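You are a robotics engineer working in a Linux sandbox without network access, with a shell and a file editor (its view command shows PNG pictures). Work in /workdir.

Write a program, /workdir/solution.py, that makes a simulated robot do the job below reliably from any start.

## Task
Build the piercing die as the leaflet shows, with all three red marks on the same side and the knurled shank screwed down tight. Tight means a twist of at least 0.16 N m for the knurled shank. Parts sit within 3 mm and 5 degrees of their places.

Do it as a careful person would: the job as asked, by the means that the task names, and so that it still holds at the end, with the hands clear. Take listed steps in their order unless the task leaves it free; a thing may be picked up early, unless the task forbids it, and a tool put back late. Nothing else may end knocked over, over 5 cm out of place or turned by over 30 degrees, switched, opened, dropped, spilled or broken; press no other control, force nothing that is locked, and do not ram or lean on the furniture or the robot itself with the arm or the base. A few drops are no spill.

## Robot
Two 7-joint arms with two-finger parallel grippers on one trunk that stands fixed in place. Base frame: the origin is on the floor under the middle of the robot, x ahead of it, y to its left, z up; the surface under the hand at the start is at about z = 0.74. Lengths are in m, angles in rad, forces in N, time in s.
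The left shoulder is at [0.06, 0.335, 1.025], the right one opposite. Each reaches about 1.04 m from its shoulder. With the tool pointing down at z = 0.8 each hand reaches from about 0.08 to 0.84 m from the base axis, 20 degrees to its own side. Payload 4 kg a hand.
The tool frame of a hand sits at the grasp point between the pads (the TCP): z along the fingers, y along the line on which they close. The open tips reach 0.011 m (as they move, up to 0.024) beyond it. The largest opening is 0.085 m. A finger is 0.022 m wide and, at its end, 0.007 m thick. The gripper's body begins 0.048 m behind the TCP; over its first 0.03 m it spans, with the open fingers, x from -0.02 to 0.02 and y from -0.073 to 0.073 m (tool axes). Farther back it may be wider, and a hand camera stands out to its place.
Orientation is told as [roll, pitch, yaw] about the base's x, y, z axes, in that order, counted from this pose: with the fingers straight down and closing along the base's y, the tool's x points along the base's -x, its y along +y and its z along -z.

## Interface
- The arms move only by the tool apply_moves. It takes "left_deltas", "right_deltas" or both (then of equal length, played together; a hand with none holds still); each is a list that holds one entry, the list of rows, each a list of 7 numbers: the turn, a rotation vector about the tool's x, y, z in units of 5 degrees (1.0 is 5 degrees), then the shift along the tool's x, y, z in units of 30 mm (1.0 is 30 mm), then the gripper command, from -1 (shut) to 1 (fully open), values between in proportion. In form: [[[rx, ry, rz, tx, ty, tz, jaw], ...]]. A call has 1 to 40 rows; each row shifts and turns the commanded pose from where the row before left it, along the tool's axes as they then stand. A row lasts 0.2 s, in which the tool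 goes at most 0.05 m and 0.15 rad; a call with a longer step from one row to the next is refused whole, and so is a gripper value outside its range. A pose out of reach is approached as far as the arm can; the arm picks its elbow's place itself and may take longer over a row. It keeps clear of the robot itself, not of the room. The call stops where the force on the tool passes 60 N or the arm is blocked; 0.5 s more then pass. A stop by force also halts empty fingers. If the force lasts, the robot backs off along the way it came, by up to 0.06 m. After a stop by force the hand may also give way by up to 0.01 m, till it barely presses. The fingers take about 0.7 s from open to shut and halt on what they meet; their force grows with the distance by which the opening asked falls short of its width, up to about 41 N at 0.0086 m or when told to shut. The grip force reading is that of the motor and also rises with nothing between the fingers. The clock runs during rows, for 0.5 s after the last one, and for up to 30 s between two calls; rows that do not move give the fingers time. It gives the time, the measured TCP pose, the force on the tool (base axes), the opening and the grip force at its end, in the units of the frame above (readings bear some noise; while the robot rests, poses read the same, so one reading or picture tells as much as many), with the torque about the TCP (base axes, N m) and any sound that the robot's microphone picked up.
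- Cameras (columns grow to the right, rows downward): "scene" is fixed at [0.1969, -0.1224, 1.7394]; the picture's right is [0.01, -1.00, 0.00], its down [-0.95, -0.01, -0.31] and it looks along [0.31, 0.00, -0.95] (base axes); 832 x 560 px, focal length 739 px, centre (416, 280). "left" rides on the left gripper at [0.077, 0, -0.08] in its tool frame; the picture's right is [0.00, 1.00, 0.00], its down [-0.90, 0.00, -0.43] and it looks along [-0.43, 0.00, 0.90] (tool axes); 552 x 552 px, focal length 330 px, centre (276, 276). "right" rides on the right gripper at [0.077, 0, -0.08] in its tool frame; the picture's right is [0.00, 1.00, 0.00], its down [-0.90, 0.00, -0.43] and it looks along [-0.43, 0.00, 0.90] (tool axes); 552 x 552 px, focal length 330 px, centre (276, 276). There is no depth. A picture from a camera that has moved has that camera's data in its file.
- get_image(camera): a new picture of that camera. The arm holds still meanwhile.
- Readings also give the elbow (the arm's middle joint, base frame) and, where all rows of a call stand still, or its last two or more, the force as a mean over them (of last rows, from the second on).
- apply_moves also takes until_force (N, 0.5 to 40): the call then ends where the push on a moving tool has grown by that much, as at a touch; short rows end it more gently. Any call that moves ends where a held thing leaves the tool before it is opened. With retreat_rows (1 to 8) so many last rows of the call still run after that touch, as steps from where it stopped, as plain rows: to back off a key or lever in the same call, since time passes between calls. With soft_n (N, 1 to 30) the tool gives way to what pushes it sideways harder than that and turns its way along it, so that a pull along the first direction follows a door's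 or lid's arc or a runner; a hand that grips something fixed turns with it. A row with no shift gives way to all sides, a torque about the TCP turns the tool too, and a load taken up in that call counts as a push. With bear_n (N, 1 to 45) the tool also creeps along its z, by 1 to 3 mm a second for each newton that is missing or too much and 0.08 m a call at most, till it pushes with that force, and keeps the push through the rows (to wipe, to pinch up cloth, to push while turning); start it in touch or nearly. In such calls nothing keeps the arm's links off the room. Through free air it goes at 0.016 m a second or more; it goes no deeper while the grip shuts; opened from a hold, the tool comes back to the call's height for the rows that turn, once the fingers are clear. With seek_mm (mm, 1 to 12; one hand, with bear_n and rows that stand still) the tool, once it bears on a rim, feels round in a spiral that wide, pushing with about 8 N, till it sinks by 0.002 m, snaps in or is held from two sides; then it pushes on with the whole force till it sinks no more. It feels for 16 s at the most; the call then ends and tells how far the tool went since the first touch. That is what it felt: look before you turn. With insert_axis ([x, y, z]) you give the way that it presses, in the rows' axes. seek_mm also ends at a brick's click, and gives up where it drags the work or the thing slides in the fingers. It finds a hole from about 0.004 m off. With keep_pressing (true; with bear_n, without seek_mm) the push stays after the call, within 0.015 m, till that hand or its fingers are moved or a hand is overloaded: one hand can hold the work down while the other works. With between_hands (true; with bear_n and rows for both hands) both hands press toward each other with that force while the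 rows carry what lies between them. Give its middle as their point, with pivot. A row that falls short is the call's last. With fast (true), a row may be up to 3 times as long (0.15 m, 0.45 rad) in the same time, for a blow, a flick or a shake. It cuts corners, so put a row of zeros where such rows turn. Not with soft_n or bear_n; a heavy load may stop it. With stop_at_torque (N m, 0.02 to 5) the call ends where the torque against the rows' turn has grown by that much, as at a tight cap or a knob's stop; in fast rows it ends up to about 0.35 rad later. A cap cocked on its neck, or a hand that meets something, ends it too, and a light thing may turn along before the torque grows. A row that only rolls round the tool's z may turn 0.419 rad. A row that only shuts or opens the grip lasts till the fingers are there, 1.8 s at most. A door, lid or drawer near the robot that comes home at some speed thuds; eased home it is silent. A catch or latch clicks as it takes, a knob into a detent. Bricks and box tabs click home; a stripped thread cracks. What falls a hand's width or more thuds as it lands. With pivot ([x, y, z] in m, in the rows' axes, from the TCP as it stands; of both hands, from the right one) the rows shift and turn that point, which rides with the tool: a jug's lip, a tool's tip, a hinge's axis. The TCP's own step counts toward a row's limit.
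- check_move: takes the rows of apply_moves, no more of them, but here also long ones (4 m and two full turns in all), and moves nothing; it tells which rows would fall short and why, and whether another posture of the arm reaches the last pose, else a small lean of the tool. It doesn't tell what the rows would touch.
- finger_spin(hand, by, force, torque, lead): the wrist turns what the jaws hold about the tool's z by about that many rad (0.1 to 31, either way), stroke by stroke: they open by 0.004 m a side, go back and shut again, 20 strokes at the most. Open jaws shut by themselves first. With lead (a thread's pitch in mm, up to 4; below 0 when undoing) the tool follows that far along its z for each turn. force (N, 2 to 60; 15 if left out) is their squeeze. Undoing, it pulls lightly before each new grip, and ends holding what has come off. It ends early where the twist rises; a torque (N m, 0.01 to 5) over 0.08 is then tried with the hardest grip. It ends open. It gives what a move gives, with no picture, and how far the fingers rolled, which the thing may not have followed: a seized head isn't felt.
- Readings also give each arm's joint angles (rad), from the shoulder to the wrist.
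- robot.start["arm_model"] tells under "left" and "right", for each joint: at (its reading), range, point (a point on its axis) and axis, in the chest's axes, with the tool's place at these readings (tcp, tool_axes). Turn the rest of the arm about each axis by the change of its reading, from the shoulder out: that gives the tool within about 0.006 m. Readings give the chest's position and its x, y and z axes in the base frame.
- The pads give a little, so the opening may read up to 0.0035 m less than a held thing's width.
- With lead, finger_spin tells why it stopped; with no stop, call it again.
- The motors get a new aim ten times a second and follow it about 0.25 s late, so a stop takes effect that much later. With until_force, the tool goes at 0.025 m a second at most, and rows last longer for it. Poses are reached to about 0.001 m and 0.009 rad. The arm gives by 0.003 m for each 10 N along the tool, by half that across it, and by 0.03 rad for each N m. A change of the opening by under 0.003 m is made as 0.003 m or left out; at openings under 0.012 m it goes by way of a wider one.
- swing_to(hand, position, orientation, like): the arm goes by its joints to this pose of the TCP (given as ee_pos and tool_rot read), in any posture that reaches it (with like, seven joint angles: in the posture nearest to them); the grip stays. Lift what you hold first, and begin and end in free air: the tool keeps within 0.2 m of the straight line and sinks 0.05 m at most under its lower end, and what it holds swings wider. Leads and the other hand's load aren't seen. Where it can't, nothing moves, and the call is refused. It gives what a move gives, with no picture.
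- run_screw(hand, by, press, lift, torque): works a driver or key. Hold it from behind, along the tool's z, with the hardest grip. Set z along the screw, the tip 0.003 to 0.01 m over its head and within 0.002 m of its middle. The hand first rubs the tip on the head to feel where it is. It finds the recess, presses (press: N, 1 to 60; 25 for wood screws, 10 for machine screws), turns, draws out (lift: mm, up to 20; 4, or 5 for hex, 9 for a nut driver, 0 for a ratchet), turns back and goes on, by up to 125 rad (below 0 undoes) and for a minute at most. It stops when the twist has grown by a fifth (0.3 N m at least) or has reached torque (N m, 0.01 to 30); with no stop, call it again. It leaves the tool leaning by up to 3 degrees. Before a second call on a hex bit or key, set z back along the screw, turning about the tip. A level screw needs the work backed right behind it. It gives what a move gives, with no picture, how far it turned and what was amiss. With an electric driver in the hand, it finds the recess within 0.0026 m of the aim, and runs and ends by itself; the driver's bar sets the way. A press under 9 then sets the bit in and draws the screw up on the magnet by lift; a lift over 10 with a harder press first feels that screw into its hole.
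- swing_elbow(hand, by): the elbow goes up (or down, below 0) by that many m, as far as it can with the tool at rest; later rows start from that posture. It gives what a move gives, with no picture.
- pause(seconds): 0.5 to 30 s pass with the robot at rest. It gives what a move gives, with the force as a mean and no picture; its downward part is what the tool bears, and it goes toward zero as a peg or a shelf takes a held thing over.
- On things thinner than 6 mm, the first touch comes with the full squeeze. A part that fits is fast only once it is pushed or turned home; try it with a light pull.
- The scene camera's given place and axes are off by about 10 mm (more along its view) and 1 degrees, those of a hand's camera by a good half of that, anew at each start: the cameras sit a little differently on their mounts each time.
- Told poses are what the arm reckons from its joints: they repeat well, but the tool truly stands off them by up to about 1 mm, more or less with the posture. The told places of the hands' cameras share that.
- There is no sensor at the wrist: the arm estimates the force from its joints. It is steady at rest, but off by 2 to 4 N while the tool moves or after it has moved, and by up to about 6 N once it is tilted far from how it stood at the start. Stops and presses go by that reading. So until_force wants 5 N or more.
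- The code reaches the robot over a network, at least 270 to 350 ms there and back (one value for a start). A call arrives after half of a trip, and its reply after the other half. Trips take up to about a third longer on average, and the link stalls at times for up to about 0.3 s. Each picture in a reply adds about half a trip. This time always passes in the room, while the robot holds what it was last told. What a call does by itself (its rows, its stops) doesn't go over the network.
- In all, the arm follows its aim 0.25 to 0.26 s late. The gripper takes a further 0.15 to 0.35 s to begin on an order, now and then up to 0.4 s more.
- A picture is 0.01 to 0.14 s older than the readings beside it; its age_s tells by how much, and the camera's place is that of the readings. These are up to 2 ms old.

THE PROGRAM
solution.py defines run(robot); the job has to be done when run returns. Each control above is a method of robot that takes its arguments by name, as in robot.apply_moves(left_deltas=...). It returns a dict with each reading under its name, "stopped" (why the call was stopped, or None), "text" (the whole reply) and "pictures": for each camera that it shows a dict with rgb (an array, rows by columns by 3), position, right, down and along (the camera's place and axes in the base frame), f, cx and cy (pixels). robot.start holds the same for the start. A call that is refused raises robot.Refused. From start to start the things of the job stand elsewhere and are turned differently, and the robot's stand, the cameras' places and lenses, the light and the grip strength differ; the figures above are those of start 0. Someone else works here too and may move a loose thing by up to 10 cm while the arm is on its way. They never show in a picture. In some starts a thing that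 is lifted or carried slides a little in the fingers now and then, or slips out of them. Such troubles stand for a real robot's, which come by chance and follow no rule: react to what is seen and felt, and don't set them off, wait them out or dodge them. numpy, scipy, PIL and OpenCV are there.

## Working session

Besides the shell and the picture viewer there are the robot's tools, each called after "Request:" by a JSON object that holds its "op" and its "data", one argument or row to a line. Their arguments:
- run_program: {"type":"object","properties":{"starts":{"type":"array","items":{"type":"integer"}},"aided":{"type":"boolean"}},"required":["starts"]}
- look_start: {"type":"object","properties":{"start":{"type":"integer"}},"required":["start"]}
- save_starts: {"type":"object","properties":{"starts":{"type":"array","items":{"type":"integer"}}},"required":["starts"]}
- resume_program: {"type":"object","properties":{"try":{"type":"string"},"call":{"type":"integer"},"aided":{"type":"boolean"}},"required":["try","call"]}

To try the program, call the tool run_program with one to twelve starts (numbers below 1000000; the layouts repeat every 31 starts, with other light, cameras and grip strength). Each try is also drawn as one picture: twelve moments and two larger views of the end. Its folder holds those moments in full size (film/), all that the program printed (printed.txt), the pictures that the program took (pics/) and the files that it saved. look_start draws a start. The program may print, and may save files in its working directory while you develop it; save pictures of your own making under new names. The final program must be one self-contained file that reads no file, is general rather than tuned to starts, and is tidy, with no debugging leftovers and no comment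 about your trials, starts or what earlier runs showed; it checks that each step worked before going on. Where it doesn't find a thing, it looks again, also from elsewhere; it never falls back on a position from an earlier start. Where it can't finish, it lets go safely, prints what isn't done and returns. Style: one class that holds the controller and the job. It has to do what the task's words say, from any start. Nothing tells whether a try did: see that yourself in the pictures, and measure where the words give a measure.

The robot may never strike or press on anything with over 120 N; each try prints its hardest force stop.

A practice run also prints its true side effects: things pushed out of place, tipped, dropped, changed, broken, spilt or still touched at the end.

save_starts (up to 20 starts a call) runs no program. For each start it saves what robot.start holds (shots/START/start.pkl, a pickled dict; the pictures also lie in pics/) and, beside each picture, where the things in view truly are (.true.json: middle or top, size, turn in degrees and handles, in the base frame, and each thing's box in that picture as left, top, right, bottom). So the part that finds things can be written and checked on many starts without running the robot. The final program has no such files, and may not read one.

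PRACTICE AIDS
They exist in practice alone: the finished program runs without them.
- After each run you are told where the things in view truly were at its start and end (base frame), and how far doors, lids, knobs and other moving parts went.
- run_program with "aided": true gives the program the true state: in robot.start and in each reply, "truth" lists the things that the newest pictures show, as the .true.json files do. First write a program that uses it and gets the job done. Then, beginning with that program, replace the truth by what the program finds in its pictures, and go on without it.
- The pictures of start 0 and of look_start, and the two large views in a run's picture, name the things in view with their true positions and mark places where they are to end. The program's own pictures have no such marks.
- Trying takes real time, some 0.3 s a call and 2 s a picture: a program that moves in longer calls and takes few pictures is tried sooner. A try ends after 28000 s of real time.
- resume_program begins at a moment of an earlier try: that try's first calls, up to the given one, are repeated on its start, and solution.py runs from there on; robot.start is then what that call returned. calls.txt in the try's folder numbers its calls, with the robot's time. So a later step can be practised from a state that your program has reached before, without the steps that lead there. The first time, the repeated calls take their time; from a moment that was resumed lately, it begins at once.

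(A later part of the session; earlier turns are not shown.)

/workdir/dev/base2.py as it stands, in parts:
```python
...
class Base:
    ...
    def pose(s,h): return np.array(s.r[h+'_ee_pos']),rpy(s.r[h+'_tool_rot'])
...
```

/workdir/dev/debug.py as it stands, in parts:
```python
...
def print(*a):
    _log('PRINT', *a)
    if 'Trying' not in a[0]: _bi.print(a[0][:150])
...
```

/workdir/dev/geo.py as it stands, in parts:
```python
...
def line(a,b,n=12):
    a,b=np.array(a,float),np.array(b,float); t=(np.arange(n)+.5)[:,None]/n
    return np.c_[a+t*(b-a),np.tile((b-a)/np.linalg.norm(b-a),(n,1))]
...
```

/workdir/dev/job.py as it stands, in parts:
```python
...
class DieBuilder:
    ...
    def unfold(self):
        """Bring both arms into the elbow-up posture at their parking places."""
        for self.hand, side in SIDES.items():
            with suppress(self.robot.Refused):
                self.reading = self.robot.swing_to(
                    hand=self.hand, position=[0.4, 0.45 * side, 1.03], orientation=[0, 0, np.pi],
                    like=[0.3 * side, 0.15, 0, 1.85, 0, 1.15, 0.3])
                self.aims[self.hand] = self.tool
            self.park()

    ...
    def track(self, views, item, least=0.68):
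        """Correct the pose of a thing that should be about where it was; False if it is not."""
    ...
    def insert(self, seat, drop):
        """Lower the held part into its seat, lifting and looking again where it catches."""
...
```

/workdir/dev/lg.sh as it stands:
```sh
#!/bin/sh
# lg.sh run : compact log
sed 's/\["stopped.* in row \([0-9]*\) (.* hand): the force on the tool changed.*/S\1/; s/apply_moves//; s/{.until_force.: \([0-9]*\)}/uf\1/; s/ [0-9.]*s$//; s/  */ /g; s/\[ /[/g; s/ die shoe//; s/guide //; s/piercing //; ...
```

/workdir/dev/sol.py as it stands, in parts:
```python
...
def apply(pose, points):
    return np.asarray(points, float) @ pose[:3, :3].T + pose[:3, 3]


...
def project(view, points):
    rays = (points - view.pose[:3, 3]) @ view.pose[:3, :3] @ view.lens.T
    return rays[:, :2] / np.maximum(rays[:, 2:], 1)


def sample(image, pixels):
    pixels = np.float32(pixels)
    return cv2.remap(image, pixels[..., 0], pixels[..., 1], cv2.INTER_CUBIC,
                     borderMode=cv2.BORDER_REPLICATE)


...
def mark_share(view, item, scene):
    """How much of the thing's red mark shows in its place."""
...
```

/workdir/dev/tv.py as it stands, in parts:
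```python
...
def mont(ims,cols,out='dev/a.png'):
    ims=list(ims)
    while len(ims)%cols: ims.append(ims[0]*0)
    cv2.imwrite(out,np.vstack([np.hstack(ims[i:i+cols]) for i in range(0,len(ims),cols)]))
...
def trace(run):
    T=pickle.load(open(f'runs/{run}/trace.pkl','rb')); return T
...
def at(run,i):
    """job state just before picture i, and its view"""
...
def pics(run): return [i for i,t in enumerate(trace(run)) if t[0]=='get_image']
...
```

```bash
cd /workdir && W=200 dev/lg.sh 009_start17 | sed -n '135,260p'; ls runs/009_start17 runs/009_start17/film
```

```text
192   track upper False [796.7 14.4 769.8] t0.0 y2.6 ERR [66.7 0.4 3.8] t43 y-1.0 q [0.01, 0.01]
193   spot upper True [730.1 13.3 765.2] t42.9 y-0.6 ERR [0.1 -0.7 -0.8] t43 y-1.0 q [0.87]
194   plan upper None q []
195   plan upper None q []
196  PRINT Trying again: the fingers have no room at the upper.
199 @199  track upper False [661.6 10.9 835.8] t0.0 y-0.7 ERR [-68.4 -3.1 69.8] t43 y-1.0 q [0.1, 0.11]
200   track upper False [796.7 14.4 769.8] t0.0 y2.6 ERR [66.7 0.4 3.8] t43 y-1.0 q [0.01, 0.01]
201   spot upper True [730.1 13.3 765.4] t43.0 y-0.6 ERR [0.1 -0.7 -0.6] t43 y-1.0 q [0.87]
202   plan upper None q []
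203   plan upper None q []
204  PRINT Trying again: the fingers have no room at the upper.
207 @203  track upper False [661.6 10.9 835.8] t0.0 y-0.7 ERR [-68.4 -3.1 69.8] t43 y-1.0 q [0.11, 0.1]
208   track upper False [796.7 14.4 769.8] t0.0 y2.6 ERR [66.7 0.4 3.8] t43 y-1.0 q [0.0, 0.01]
209   spot upper True [730.1 13.3 765.3] t42.8 y-0.6 ERR [0.1 -0.7 -0.7] t43 y-1.0 q [0.88]
210   plan upper None q []
211   plan upper None q []
212  PRINT Trying again: the fingers have no room at the upper.
215 @207  track upper False [661.6 10.9 835.8] t0.0 y-0.7 ERR [-68.4 -3.1 69.8] t43 y-1.0 q [0.11, 0.11]
216   track upper False [796.7 14.4 769.8] t0.0 y2.6 ERR [66.7 0.4 3.8] t43 y-1.0 q [0.01, 0.01]
217   spot upper True [730.1 13.2 765.2] t42.9 y-0.6 ERR [0.1 -0.8 -0.8] t43 y-1.0 q [0.88]
218   plan upper None q []
219   plan upper None q []
220  PRINT Trying again: the fingers have no room at the upper.
223 @211  track upper False [661.6 10.9 835.8] t0.0 y-0.7 ERR [-68.4 -3.1 69.8] t43 y-1.0 q [0.12, 0.11]
224   track upper False [796.7 14.4 769.8] t0.0 y2.6 ERR [66.7 0.4 3.8] t43 y-1.0 q [0.01, 0.01]
225   spot upper True [730.2 13.3 764.8] t43.1 y-0.6 ERR [0.2 -0.7 -1.2] t43 y-1.0 q [0.87]
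226   plan upper None q []
227   plan upper None q []
228  PRINT Trying again: the fingers have no room at the upper.
231 @215  track upper False [661.6 10.9 835.8] t0.0 y-0.7 ERR [-68.4 -3.1 69.8] t43 y-1.0 q [0.11, 0.12]
232   track upper False [796.7 14.4 769.8] t0.0 y2.6 ERR [66.7 0.4 3.8] t43 y-1.0 q [0.01, 0.01]
233   spot upper True [730.1 13.4 765.2] t43.0 y-0.6 ERR [0.1 -0.6 -0.8] t43 y-1.0 q [0.88]
234   plan upper None q []
235   plan upper None q []
236  PRINT Trying again: the fingers have no room at the upper.
239 @219  track upper False [661.6 10.9 835.8] t0.0 y-0.7 ERR [-68.4 -3.1 69.8] t43 y-1.0 q [0.11, 0.13]
240   track upper False [796.7 14.4 769.8] t0.0 y2.6 ERR [66.7 0.4 3.8] t43 y-1.0 q [0.01, 0.01]
241   spot upper True [730.1 13.4 764.9] t43.1 y-0.7 ERR [0.1 -0.6 -1.1] t43 y-1.0 q [0.87]
242   plan upper None q []
243   plan upper None q []
244  PRINT Trying again: the fingers have no room at the upper.
247 @223  track upper False [661.6 10.9 835.8] t0.0 y-0.7 ERR [-68.4 -3.1 69.8] t43 y-1.0 q [0.11, 0.11]
248   track upper False [796.7 14.4 769.8] t0.0 y2.6 ERR [66.7 0.4 3.8] t43 y-1.0 q [0.01, 0.01]
249   spot upper True [730. 13.3 765. ] t42.9 y-0.6 ERR [0. -0.7 -1. ] t43 y-1.0 q [0.87]
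250   plan upper None q []
251   plan upper None q []
252  PRINT Trying again: the fingers have no room at the upper.
255 @227  track upper False [661.6 10.9 835.8] t0.0 y-0.7 ERR [-68.4 -3.1 69.8] t43 y-1.0 q [0.11, 0.13]
256   track upper False [796.7 14.4 769.8] t0.0 y2.6 ERR [66.7 0.4 3.8] t43 y-1.0 q [0.01, 0.0]
257   spot upper True [730.1 13.3 765. ] t43.0 y-0.6 ERR [0.1 -0.7 -1. ] t43 y-1.0 q [0.88]
258   plan upper None q []
259   plan upper None q []
260  PRINT Trying again: the fingers have no room at the upper.
263 @231  track upper False [661.6 10.9 835.8] t0.0 y-0.7 ERR [-68.4 -3.1 69.8] t43 y-1.0 q [0.1, 0.11]
264   track upper False [796.7 14.4 769.8] t0.0 y2.6 ERR [66.7 0.4 3.8] t43 y-1.0 q [0.0, 0.01]
265   spot upper True [730. 13.3 765.4] t42.9 y-0.6 ERR [0. -0.7 -0.6] t43 y-1.0 q [0.88]
266   plan upper None q []
267   plan upper None q []
268  PRINT Trying again: the fingers have no room at the upper.
269  PRINT Giving up: the upper could not be fitted. Not fitted: upper shoe, shank, bush, guide bush, punch, piercing punch, piercing punch.
270  END t 650.0 cpu 100
runs/009_start17:
calls.txt
film
film.png
log.txt
pics
printed.txt
solution.py
trace.pkl

runs/009_start17/film:
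00_0s.png
01_37s.png
02_63s.png
03_86s.png
04_131s.png
05_172s.png
06_226s.png
07_284s.png
08_354s.png
09_435s.png
10_542s.png
11_650s.png
```

```bash
cd /workdir && W=200 dev/lg.sh 009_start17 | sed -n '100,136p'; cat dev/t5.py; python dev/t5.py 009_17:199:upper:0 009_17:197:upper:0
```

```text
145 @149  track spring True [503. 317.6 756.8] t90.0 y-150.7 ERR [-0. -0.4 -0.2] t90 y29.0 q [0.89]
146   #150 t395 uf10 left [0.5239, 0.3295, 0.7686] F [-1.2, -1.2, 1.0] w 0.0541 
148 @154  measure_held None foot moved [0. 0. -0.] turned [0. 0. -0.] ERR [0.6 -0.4 0.6] t180 y220.0 q [0.99]
149   track lower True [661.2 9.9 754. ] t0.0 y-0.5 ERR [0.2 -1.1 -0. ] t0 y-1.0 q [0.95]
150   track pillar False [660.8 -56. 807.5] t0.0 y-0.5 ERR [0.8 -1. -0.5] t0 y-17.0 q [0.0, 0.0]
151   spot lower False [661.2 9.9 754. ] t0.0 y-0.5 ERR [0.2 -1.1 -0. ] t0 y-1.0 q [0.55]
152  PRINT Trying again: the is not where it was.
153   #156 t412 uf6 left [0.4946, -0.0094, 0.7933] F [-3.1, -0.7, 2.9] w 0.0339 S8
156 @162  spot lower True [661.2 10.7 754. ] t0.0 y-0.5 ERR [0.2 -0.3 -0. ] t0 y-1.0 q [0.92]
157   track spring True [500.5 -20.4 769. ] t0.1 y119.6 ERR [0.5 -1.4 -0. ] t180 y220.0 q [0.99]
158   check right hand would fall short: row 7, 8 (row 7: the arm would meet the other arm; short by 0.048 m and 0.07 rad; another posture of the arm reaches the last pose)
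159   plan == spring t424 right cost 0.42 grip 0.00 w34/54 | lean 5 roll 0.2 str 520 bend 0.7 | lean 5 roll 0.1 str 645 bend 1.1 q []
161 @167  track spring True [500.6 -19.6 769. ] t0.1 y119.6 ERR [0.6 -0.6 -0. ] t180 y220.0 q [1.0]
162   #168 t443 uf10 right [0.5002, -0.0209, 0.8009] F [1.3, 0.1, 0.2] w 0.0544 
164 @172  measure_held None foot moved [0. 0. -0.] turned [0. 0. 0.] ERR [0.9 -0.5 0.3] t180 y206.0 q [0.99]
165   track lower True [662.2 11. 754. ] t0.0 y-0.7 ERR [1.2 0. -0. ] t0 y-1.0 q [0.95]
166   track pillar True [660.9 -55.3 807.5] t0.0 y-0.7 ERR [0.9 -0.3 -0.5] t0 y-17.0 q [0.88]
167   #173 t458 uf8 right [0.6605, -0.0553, 0.8292] F [-1.0, -2.0, 3.9] w 0.0333 
169 @176  track lower True [661.6 10.9 754. ] t0.0 y-0.7 ERR [0.6 -0.1 -0. ] t0 y-1.0 q [0.97]
170   track pillar True [661. -55.2 807.5] t0.0 y-0.7 ERR [1. -0.2 -0.5] t0 y-17.0 q [0.97]
171   standing_proud spring -0.2 off [0.3 0.2 -0.2] [0. -0. 0.] ERR [0.3 0. -0.2] t180 y206.0 q [0.96]
172   check left hand would fall short: row 7, 8, 9 (row 7: the arm would meet the other arm; short by 0.026 m and 0.0 rad; another posture of the arm reaches the last pose)
173   plan == upper t461 left cost 3.33 grip 1.24 w57/77 | lean 17 roll -1.2 str 713 bend 1.1 | lean 17 roll -1.1 str 602 bend 0.7 q []
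175 @181  track lower True [661.6 10.5 754. ] t0.0 y-0.6 ERR [0.6 -0.5 -0. ] t0 y-1.0 q [0.94]
177 @183  track upper True [796.7 14.4 769.8] t0.0 y2.6 ERR [-0.3 0.4 -0.2] t0 y2.0 q [0.97]
178   #184 t484 uf10 left [0.7943, 0.0153, 0.7786] F [-1.7, -1.1, 1.1] w 0.0771 
179   #187 t490 {} left [0.7201, 0.0132, 0.9079] F [-0.7, -1.6, 0.0] w 0.0259 ['stopped in row 10 (left hand): the held thing left the tool; the commanded pose is now the measured one']
180  PRINT Trying again: the upper slipped out of the fingers.
183 @191  track upper False [661.6 10.9 835.8] t0.0 y-0.7 ERR [-68.4 -3.1 69.8] t43 y-1.0 q [0.12, 0.12]
184   track upper False [796.7 14.4 769.8] t0.0 y2.6 ERR [66.7 0.4 3.8] t43 y-1.0 q [0.0, 0.02]
185   spot upper True [730.1 13.1 764.9] t43.1 y-0.6 ERR [0.1 -0.9 -1.1] t43 y-1.0 q [0.88]
186   plan upper None q []
187   plan upper None q []
188  PRINT Trying again: the fingers have no room at the upper.
191 @195  track upper False [661.6 10.9 835.8] t0.0 y-0.7 ERR [-68.4 -3.1 69.8] t43 y-1.0 q [0.11, 0.11]
192   track upper False [796.7 14.4 769.8] t0.0 y2.6 ERR [66.7 0.4 3.8] t43 y-1.0 q [0.01, 0.01]
193   spot upper True [730.1 13.3 765.2] t42.9 y-0.6 ERR [0.1 -0.7 -0.8] t43 y-1.0 q [0.87]
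from tv import *
ims=[]
for a in sys.argv[1:]:
    run,i,kind,half=a.split(':'); run=run.replace('_','_start')
    i=min(pics(run),key=lambda k:abs(k-int(i))); j,v=at(run,i)
    if kind=='held': p=j.held.part
    else:
        n=int(kind[-1]) if kind[-1].isdigit() else 0
        p=[t for t in j.scene if kind.rstrip('012').replace('_',' ') in t.kind][n]
    if half=='0':
        c=apply(v.pose,[0,0,100]); ims.append(zoom(v,j.scene,j.scene,c,275,560,f'{run} {i}'))
    else: ims.append(zoom(v,j.family(p),j.scene,middle(p),abs(int(half)),560,f'{run} {i} {p.kind}',int(half)<0))
mont(ims,3)
```

View /workdir/dev/a.png

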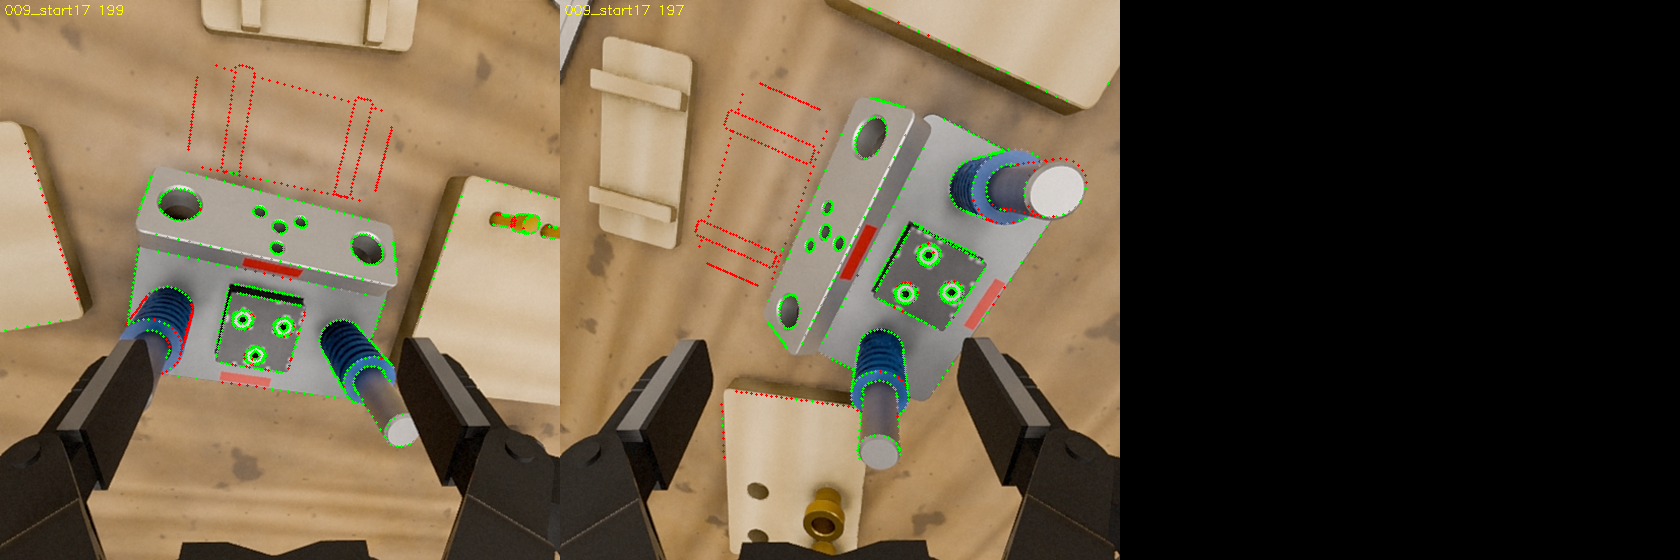

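```bash
cd /workdir && cat runs/009_start17/printed.txt | tail -20; cat > dev/t10.py <<'E'
from tv import *
run=sys.argv[1].replace('_','_start'); T=trace(run); last={}
for i,t in enumerate(T):
    r=t[2]
    if isinstance(r,str): continue
    for o in r.get('truth') or []:
        if any(k in o['name'] for k in sys.argv[2:]):
            s=(tuple(o['centre']),o['tilt'],o['yaw'])
            if last.get(o['name'])!=s: print(i,o['name'],s)
            last[o['name']]=s
print({o['name'] for t in T if not isinstance(t[2],str) for o in t[2].get('truth') or []})
E
python dev/t10.py 009_17 upper rest stand holder; python dev/t5.py 009_17:181:upper:0 009_17:183:upper:0 009_17:154:upper:0
```

```text
Giving up: the upper die shoe could not be fitted. Not fitted: upper die shoe, knurled shank, guide bush, guide bush, piercing punch, piercing punch, 
0 upper die shoe ((0.797, 0.014, 0.77), 0, -88.0)
182 shoe rest ((0.797, 0.014, 0.75), 0, -88.0)
185 upper die shoe ((0.796, 0.014, 0.77), 0, -88.0)
186 upper die shoe ((0.796, 0.014, 0.794), 0, -88.0)
187 upper die shoe ((0.73, 0.014, 0.766), 43, -91.0)
{'lower die shoe', 'pillar board', 'guide pillar', 'die insert', 'piercing punch', 'die block', 'knurled shank', 'punch board', 'guide bush', 'shoe rest', 'die spring', 'upper die shoe'}
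```

View /workdir/dev/a.png

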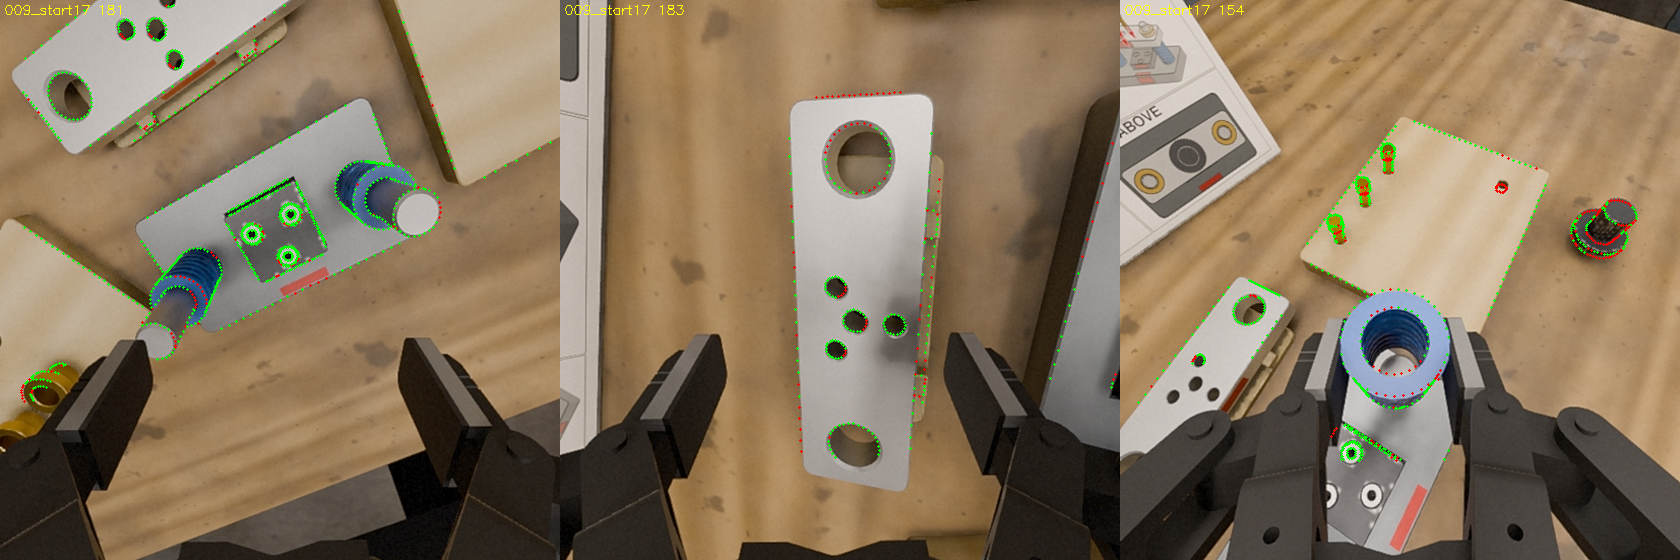

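```bash
cd /workdir && python - <<'E'
import sys; sys.path.insert(0,'dev')
from tv import *
run='009_start17'; T=trace(run)
for i in range(180,235):
    r=T[i][2]
    if isinstance(r,str): continue
    t=[(o['centre'],o['yaw']) for o in r.get('truth') or [] if 'rest' in o['name']]
    m=[np.round(x.pose[:3,3]) for x in T[i][3]['scene'] if x.kind=='shoe rest'] if T[i][3] else ''
    if T[i][0]=='get_image' or t: print(i,T[i][0],t,m)
E
sed -n '183,192p' runs/009_start17/calls.txt | cut -c1-200
```

```text
181 get_image [] [array([797.,  14., 740.])]
182 apply_moves [([0.797, 0.014, 0.75], -88.0)] 
183 get_image [([0.797, 0.014, 0.75], -88.0)] [array([797.,  14., 740.])]
184 apply_moves [([0.797, 0.014, 0.75], -88.0)] 
185 apply_moves [([0.797, 0.014, 0.75], -88.0)] 
186 apply_moves [([0.797, 0.014, 0.75], -88.0)] 
189 get_image [] [array([797.,  14., 740.])]
191 get_image [] [array([797.,  14., 740.])]
193 get_image [] [array([797.,  14., 740.])]
195 get_image [] [array([797.,  14., 740.])]
197 get_image [] [array([797.,  14., 740.])]
199 get_image [] [array([797.,  14., 740.])]
201 get_image [] [array([797.,  14., 740.])]
203 get_image [] [array([797.,  14., 740.])]
205 get_image [] [array([797.,  14., 740.])]
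207 get_image [] [array([797.,  14., 740.])]
209 get_image [] [array([797.,  14., 740.])]
211 get_image [] [array([797.,  14., 740.])]
213 get_image [] [array([797.,  14., 740.])]
215 get_image [] [array([797.,  14., 740.])]
217 get_image [] [array([797.,  14., 740.])]
219 get_image [] [array([797.,  14., 740.])]
221 get_image [] [array([797.,  14., 740.])]
223 get_image [] [array([797.,  14., 740.])]
225 get_image [] [array([797.,  14., 740.])]
227 get_image [] [array([797.,  14., 740.])]
229 get_image [] [array([797.,  14., 740.])]
231 get_image [] [array([797.,  14., 740.])]
183 480.8 s get_image
184 483.7 s apply_moves
185 485.8 s apply_moves
186 487.4 s apply_moves
187 490.1 s apply_moves
188 493.0 s apply_moves
189 493.3 s get_image
190 499.2 s apply_moves
191 499.5 s get_image
192 507.1 s apply_movesTraceback (most recent call last):
  File "<stdin>", line 5, in <module>
IndexError: list index out of range
```

View /workdir/runs/009_start17/film/11_650s.png

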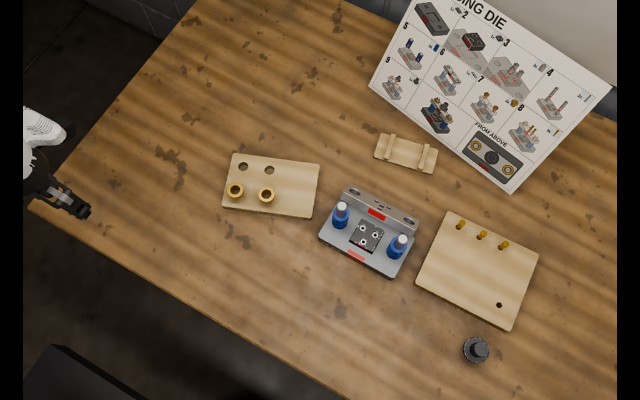

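```bash
cd /workdir && W=190 dev/lg.sh 009_start23 | awk '$1>=245 && $1<=300'; grep -h "left the tool" -B7 runs/009_*/log.txt | grep -E "left the tool|until_force" | cut -c1-150
```

```text
246 @242  measure_held None foot moved [-0. 0. 0.] turned [-0. 0. -0.] ERR [1.2 -0.3 -0.4] t1 y15.0 q [0.82, 'max', 0.82, 36]
247   track lower True [530.6 99.7 754. ] t0.0 y-0.0 ERR [0.6 -0.3 -0. ] t0 y0.0 q [0.99]
248   track upper True [530.8 98.9 835.8] t0.0 y-0.6 ERR [0.8 -1.1 -0.2] t0 y-1.0 q [1.0]
249   #243 t544 uf8 right [0.5395, 0.1146, 0.8726] F [1.1, 0.1, 1.3] w 0.0128 
251 @246  track lower True [530.6 99.6 754. ] t0.0 y-0.0 ERR [0.6 -0.4 -0. ] t0 y0.0 q [0.99]
252   track upper True [530.7 98.8 835.8] t0.0 y-0.5 ERR [0.7 -1.2 -0.2] t0 y0.0 q [0.95]
253   standing_proud punch -0.0 off [-0.1 0.1 -0. ] [-0. -0. -0.] ERR [1.2 -0.5 -0. ] t0 y15.0 q [1.0]
254   plan == shank t548 right cost 1.80 grip 0.00 w27/47 | lean 22 roll 1.9 str 424 bend 0.5 | lean 20 roll 0.0 str 556 bend 0.7 q []
256 @249  track shank True [483.7 -120.8 764.1] t41.8 y148.1 ERR [0.7 0.2 0.1] t41 y140.0 q [0.89]
257   #250 t557 uf10 right [0.4704, -0.1123, 0.789] F [-0.1, 0.8, 1.0] w 0.0477 
259 @254  measure_held None foot moved [0. 0. -0.] turned [-0. 0. 0.] ERR [1.4 0.4 0.1] t1 y34.0 q [0.86, 'max', 0.89, 36]
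260   track lower True [531.3 99.9 754. ] t0.0 y0.0 ERR [1.3 -0.1 -0. ] t0 y0.0 q [0.99]
261   track upper True [530.8 99.7 835.8] t0.0 y-0.5 ERR [0.8 -0.3 -0.2] t0 y0.0 q [0.97]
262   #255 t568 uf8 right [0.5277, 0.0959, 0.9024] F [-1.2, -2.6, 1.5] w 0.0275 
264 @258  track lower True [531.1 100. 754. ] t0.0 y0.0 ERR [1.1 -0. -0. ] t0 y0.0 q [1.0]
265   track upper True [531. 99.1 835.8] t0.0 y0.1 ERR [1. 0.1 -0.2] t0 y0.0 q [0.96]
266   standing_proud shank 0.1 off [-0. -0.1 0.1] [-0. 0. 0.] ERR [1. 0. -0.1] t0 y34.0 q [0.95]
268 @261  track lower True [530.5 99.1 754. ] t0.0 y0.4 ERR [0.5 -0.9 -0. ] t0 y0.0 q [0.96]
269   track upper True [530.3 98.5 835.8] t0.0 y0.0 ERR [0.3 -0.5 -0.2] t0 y0.0 q [0.96]
270   standing_proud shank None off [0.7 0.5 -0. ] [-0. 0. 0.1] ERR [1. 0. -0.2] t0 y34.0 q [0.55, 0.57, 0.72]
271  PRINT Trying again: the shank is not in its thread.
274 @265  track shank True [530.2 98.7 872.8] t0.0 y-0.5 ERR [0.2 -0.3 -0.2] t0 y34.0 q [0.91]
276 @266  track lower True [530.9 99.2 754. ] t0.0 y0.4 ERR [0.9 -0.8 -0. ] t0 y0.0 q [0.95]
277   track upper True [530.9 98.6 835.8] t0.0 y0.1 ERR [0.9 -0.4 -0.2] t0 y0.0 q [0.95]
278   standing_proud shank 0.7 off [-0.3 -0. 0.7] [0. -0. -0.] ERR [0.6 -0.4 0.5] t0 y34.0 q [0.98]
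280 @268  track lower True [530.3 99.3 754. ] t0.0 y0.4 ERR [0.3 -0.7 -0. ] t0 y0.0 q [0.92]
281   track upper True [530.2 98.6 835.8] t0.0 y0.0 ERR [0.2 -0.4 -0.2] t0 y0.0 q [0.94]
282   standing_proud shank -0.0 off [-0.3 0.2 -0. ] [-0. -0. 0.] ERR [-0.1 -0.2 -0.2] t0 y34.0 q [0.57, 0.57, 0.86]
283   #269 t596 uf10 left [0.5298, 0.0992, 0.9025] F [0.9, 1.9, 0.7] w 0.0451 
284   #270 t660 finger_spin {'hand': 'left', 'by': 31, 'force': 15, 'torque': 0.24, 'lead': 1.5} left [0.5301, 0.0987, 0.8989] F [0.3, 1.1, 1.4] w 0.0419 ['fingers rolled: 16.406', 'strokes:
286 @274  track lower True [530.5 99.3 754. ] t0.0 y0.4 ERR [0.5 -0.7 -0. ] t0 y0.0 q [0.91]
287   track upper True [530.3 98.5 835.8] t0.0 y0.1 ERR [0.3 -0.5 -0.2] t0 y0.0 q [0.96]
288   standing_proud shank -2.5 off [-0. 0.2 -2.5] [-0. 0. -0.] ERR [0.3 -0.2 1.3] t0 y174.0 q [0.91, 0.94, 0.94]
289   #275 t672 uf10 left [0.5303, 0.0988, 0.9007] F [0.7, 0.4, 0.2] w 0.0448 
290   #276 t717 finger_spin {'hand': 'left', 'by': 31, 'force': 15, 'torque': 0.24, 'lead': 1.5} left [0.53, 0.0991, 0.8991] F [-0.3, 0.5, 0.7] w 0.0419 ['fingers rolled: 8.57', 'strokes: 5'
292 @280  track lower True [530.4 99.1 754. ] t0.0 y0.4 ERR [0.4 -0.9 -0. ] t0 y0.0 q [0.93]
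293   track upper True [529.8 98.8 835.8] t0.0 y0.8 ERR [-0.2 -0.2 -0.2] t0 y0.0 q [0.97]
294   standing_proud shank -3.6 off [0.3 0.1 -3.6] [-0. 0. -0.] ERR [0.1 -0.1 2.2] t0 y27.0 q [0.95, 0.95, 0.96]
295   #281 t726 uf10 left [0.5303, 0.0988, 0.899] F [1.5, 1.2, 2.6] w 0.0448 
296   #282 t739 finger_spin {'hand': 'left', 'by': 31, 'force': 15, 'torque': 0.24, 'lead': 1.5} left [0.5302, 0.0994, 0.8999] F [0.1, 0.8, 1.7] w 0.0419 ['fingers rolled: 0.035', 'strokes: 
298 @286  track lower True [530.2 99.1 754. ] t0.0 y0.4 ERR [0.2 -0.9 -0. ] t0 y0.0 q [0.94]
299   track upper True [529.9 98.9 835.8] t0.0 y0.7 ERR [-0.1 -1.1 -0.2] t0 y0.0 q [0.97]
300   standing_proud shank -4.5 off [0. 0.2 -4.5] [-0. 0. -0.] ERR [-0.1 -0.8 1.3] t0 y26.0 q [0.96, 0.98, 0.97]
   #131 t344 apply_moves {'until_force': 10} left [0.6552, 0.1794, 0.8207] F [-1.6, -0.8, 0.8] w 0.0531 
   #134 t350 apply_moves {} left [0.6567, 0.1315, 0.9485] F [0.4, -1.7, 1.2] w 0.0 ['stopped in row 6 (left hand): the held thing left the tool; the c
   #184 t484 apply_moves {'until_force': 10} left [0.7943, 0.0153, 0.7786] F [-1.7, -1.1, 1.1] w 0.0771 
   #187 t490 apply_moves {} left [0.7201, 0.0132, 0.9079] F [-0.7, -1.6, 0.0] w 0.0259 ['stopped in row 10 (left hand): the held thing left the tool; 
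   #104 t268 apply_moves {'until_force': 10} left [0.498, 0.4069, 0.8628] F [-0.6, 1.0, 1.0] w 0.04 
   #107 t273 apply_moves {} left [0.5024, 0.3527, 0.9271] F [0.1, 0.6, 0.2] w 0.0 ['stopped in row 5 (left hand): the held thing left the tool; the co
   #81 t250 apply_moves {'until_force': 10} right [0.7352, -0.3464, 0.7957] F [2.0, -1.0, 0.8] w 0.0328 
   #84 t257 apply_moves {} right [0.7042, -0.1512, 0.8244] F [0.7, -1.1, -0.6] w 0.0 ['stopped in row 17 (right hand): the held thing left the tool; t
   #159 t442 apply_moves {'until_force': 10} right [0.8447, -0.0292, 0.7798] F [1.4, -2.0, -0.1] w 0.0772 
   #162 t447 apply_moves {} right [0.8458, -0.0292, 0.8103] F [-0.1, -1.8, -0.3] w 0.0193 ['stopped in row 1 (right hand): the held thing left the too
   #213 t576 apply_moves {'until_force': 10} right [0.7836, -0.2533, 0.8082] F [0.3, -2.4, 0.3] w 0.032 
   #215 t579 apply_moves {} right [0.7839, -0.2537, 0.8341] F [2.5, -0.4, -1.2] w 0.0 ['stopped in row 4 (right hand): the held thing left the tool; t
```

```bash
cd /workdir && python dev/t5.py 009_23:261:shank:90 009_23:286:shank:90 009_23:265:shank:70
```

```text
(no output)
```

View /workdir/dev/a.png

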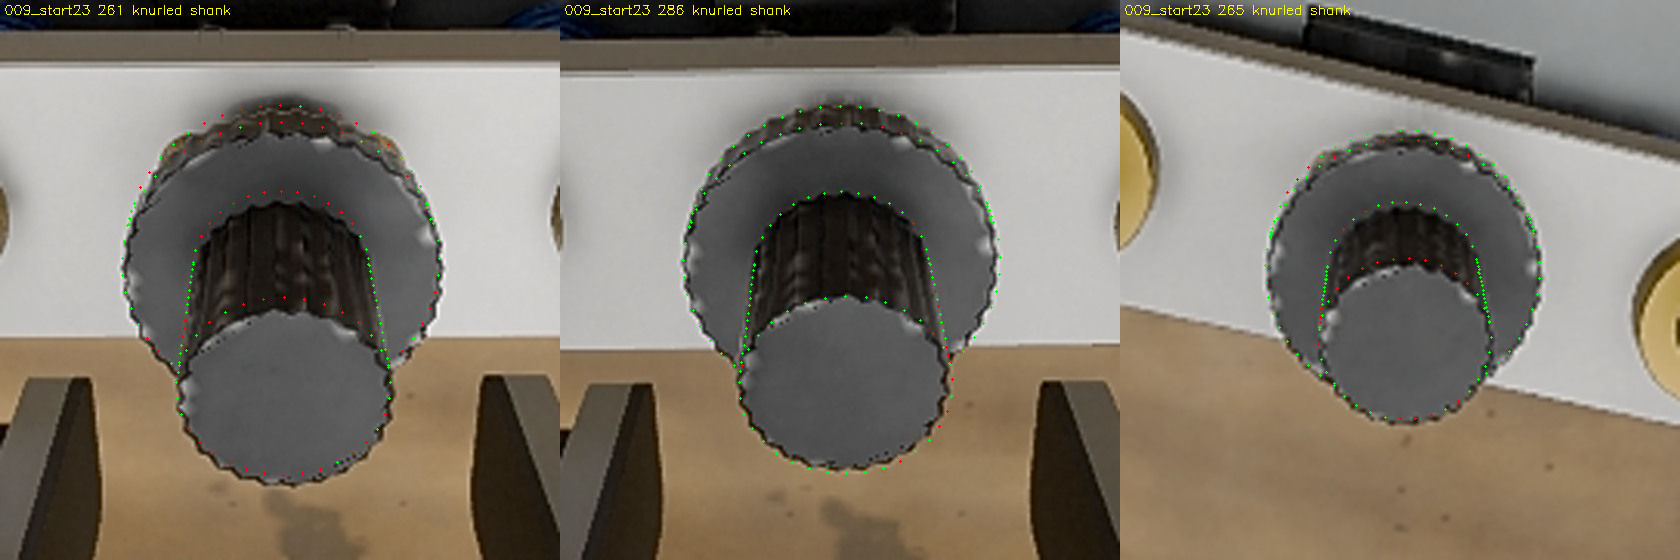

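```bash
cd /workdir && cat > dev/moved.py <<'E'
from tv import *
for d in sorted(glob.glob(f'runs/{sys.argv[1]}_*')):
    run=os.path.basename(d)
    if not os.path.exists(d+'/trace.pkl'): continue
    T=trace(run); last={}; o_=[]
    for i,t in enumerate(T):
        r=t[2]
        if isinstance(r,str): continue
        for o in r.get('truth') or []:
            n=o['name']
            if any(k in n for k in ('board','rest','lower','leaflet')) or (('upper' in n or 'shank' in n) and r['t']<200):
                s=np.r_[np.multiply(o['centre'][:2],1e3),o['yaw']]
                if n in last and (abs(s-last[n])>[5,5,3]).any(): o_.append(f"@{i} t{r['t']:.0f} {n} {np.round(s-last[n]).astype(int).tolist()}")
                if n not in last or (abs(s-last[n])>[5,5,3]).any(): last[n]=s
    print(run,'; '.join(o_))
E
python dev/moved.py 009; python dev/moved.py 008
```

```text
Traceback (most recent call last):
  File "/workdir/dev/moved.py", line 11, in <module>
    if any(k in n for k in ('board','rest','lower','leaflet')) or (('upper' in n or 'shank' in n) and r['t']<200):
                                                                                                      ~^^^^^
KeyError: 't'
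Traceback (most recent call last):
  File "/workdir/dev/moved.py", line 11, in <module>
    if any(k in n for k in ('board','rest','lower','leaflet')) or (('upper' in n or 'shank' in n) and r['t']<200):
                                                                                                      ~^^^^^
KeyError: 't'
```

```bash
cd /workdir && sed -i "s/if isinstance(r,str): continue/if isinstance(r,str) or 't' not in r: continue/" dev/moved.py; python dev/moved.py 009; python dev/moved.py 008
```

```text
009_start0 
009_start1 
009_start17 @49 t178 lower die shoe [-19, 11, -1]
009_start23 
009_start25 @174 t486 shoe rest [12, 2, 0]
009_start6 
008_start0 
008_start1 
008_start2 
008_start23 
008_start25 @313 t434 shoe rest [9, 1, -2]
008_start4 
008_start5 
008_start6 @37 t128 knurled shank [-56, 18, -5]
```

```bash
cd /workdir && cat > dev/t11.py <<'E'
from tv import *
# rectified view of the marked face
ims=[]
for run in ('009_start17','009_start0','009_start1','009_start6'):
  for kind in ('upper die shoe','die block'):
    best=[]
    for i in pics(run)[12:]:
        st=trace(run)[i][3]; p=[t for t in st['scene'] if t.kind==kind]
        cam=trace(run)[i][1]['camera']
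        if not p or cam=='scene' or (st['held'] and st['held'].part.kind==kind): continue
        e=np.multiply(trace(run)[i][2]['pictures'][cam]['position'],1e3); l=apply(inverse(p[0].pose),e)-(-27,0,10)
        best.append((-l[0]/norm(l)**2,i))
    for _,i in sorted(best)[::-1]:
        j,v=at(run,i); p=[t for t in j.scene if t.kind==kind][0]
        if mark_share(v,p,j.scene)<.9 or not j.track([v],p): continue
        Y,Z=np.meshgrid(np.arange(30,-30,-.2),np.arange(26,-6,-.2)); P=apply(p.pose,np.c_[0*Y.ravel()-27,Y.ravel(),Z.ravel()])
        im=sample(v.rgb,project(v,P).reshape(*Y.shape,2))[...,::-1].copy()
        for z in range(0,21,5): cv2.line(im,(0,(26-z)*5),(40,(26-z)*5),(0,255,0))
        cv2.putText(im,f'{run[9:]} {i} {_*330:.2f}px/mm',(60,12),0,.4,(0,255,255)); ims.append(im); break
mont(ims,4)
E
python dev/t11.py
```

```text
(no output)
```

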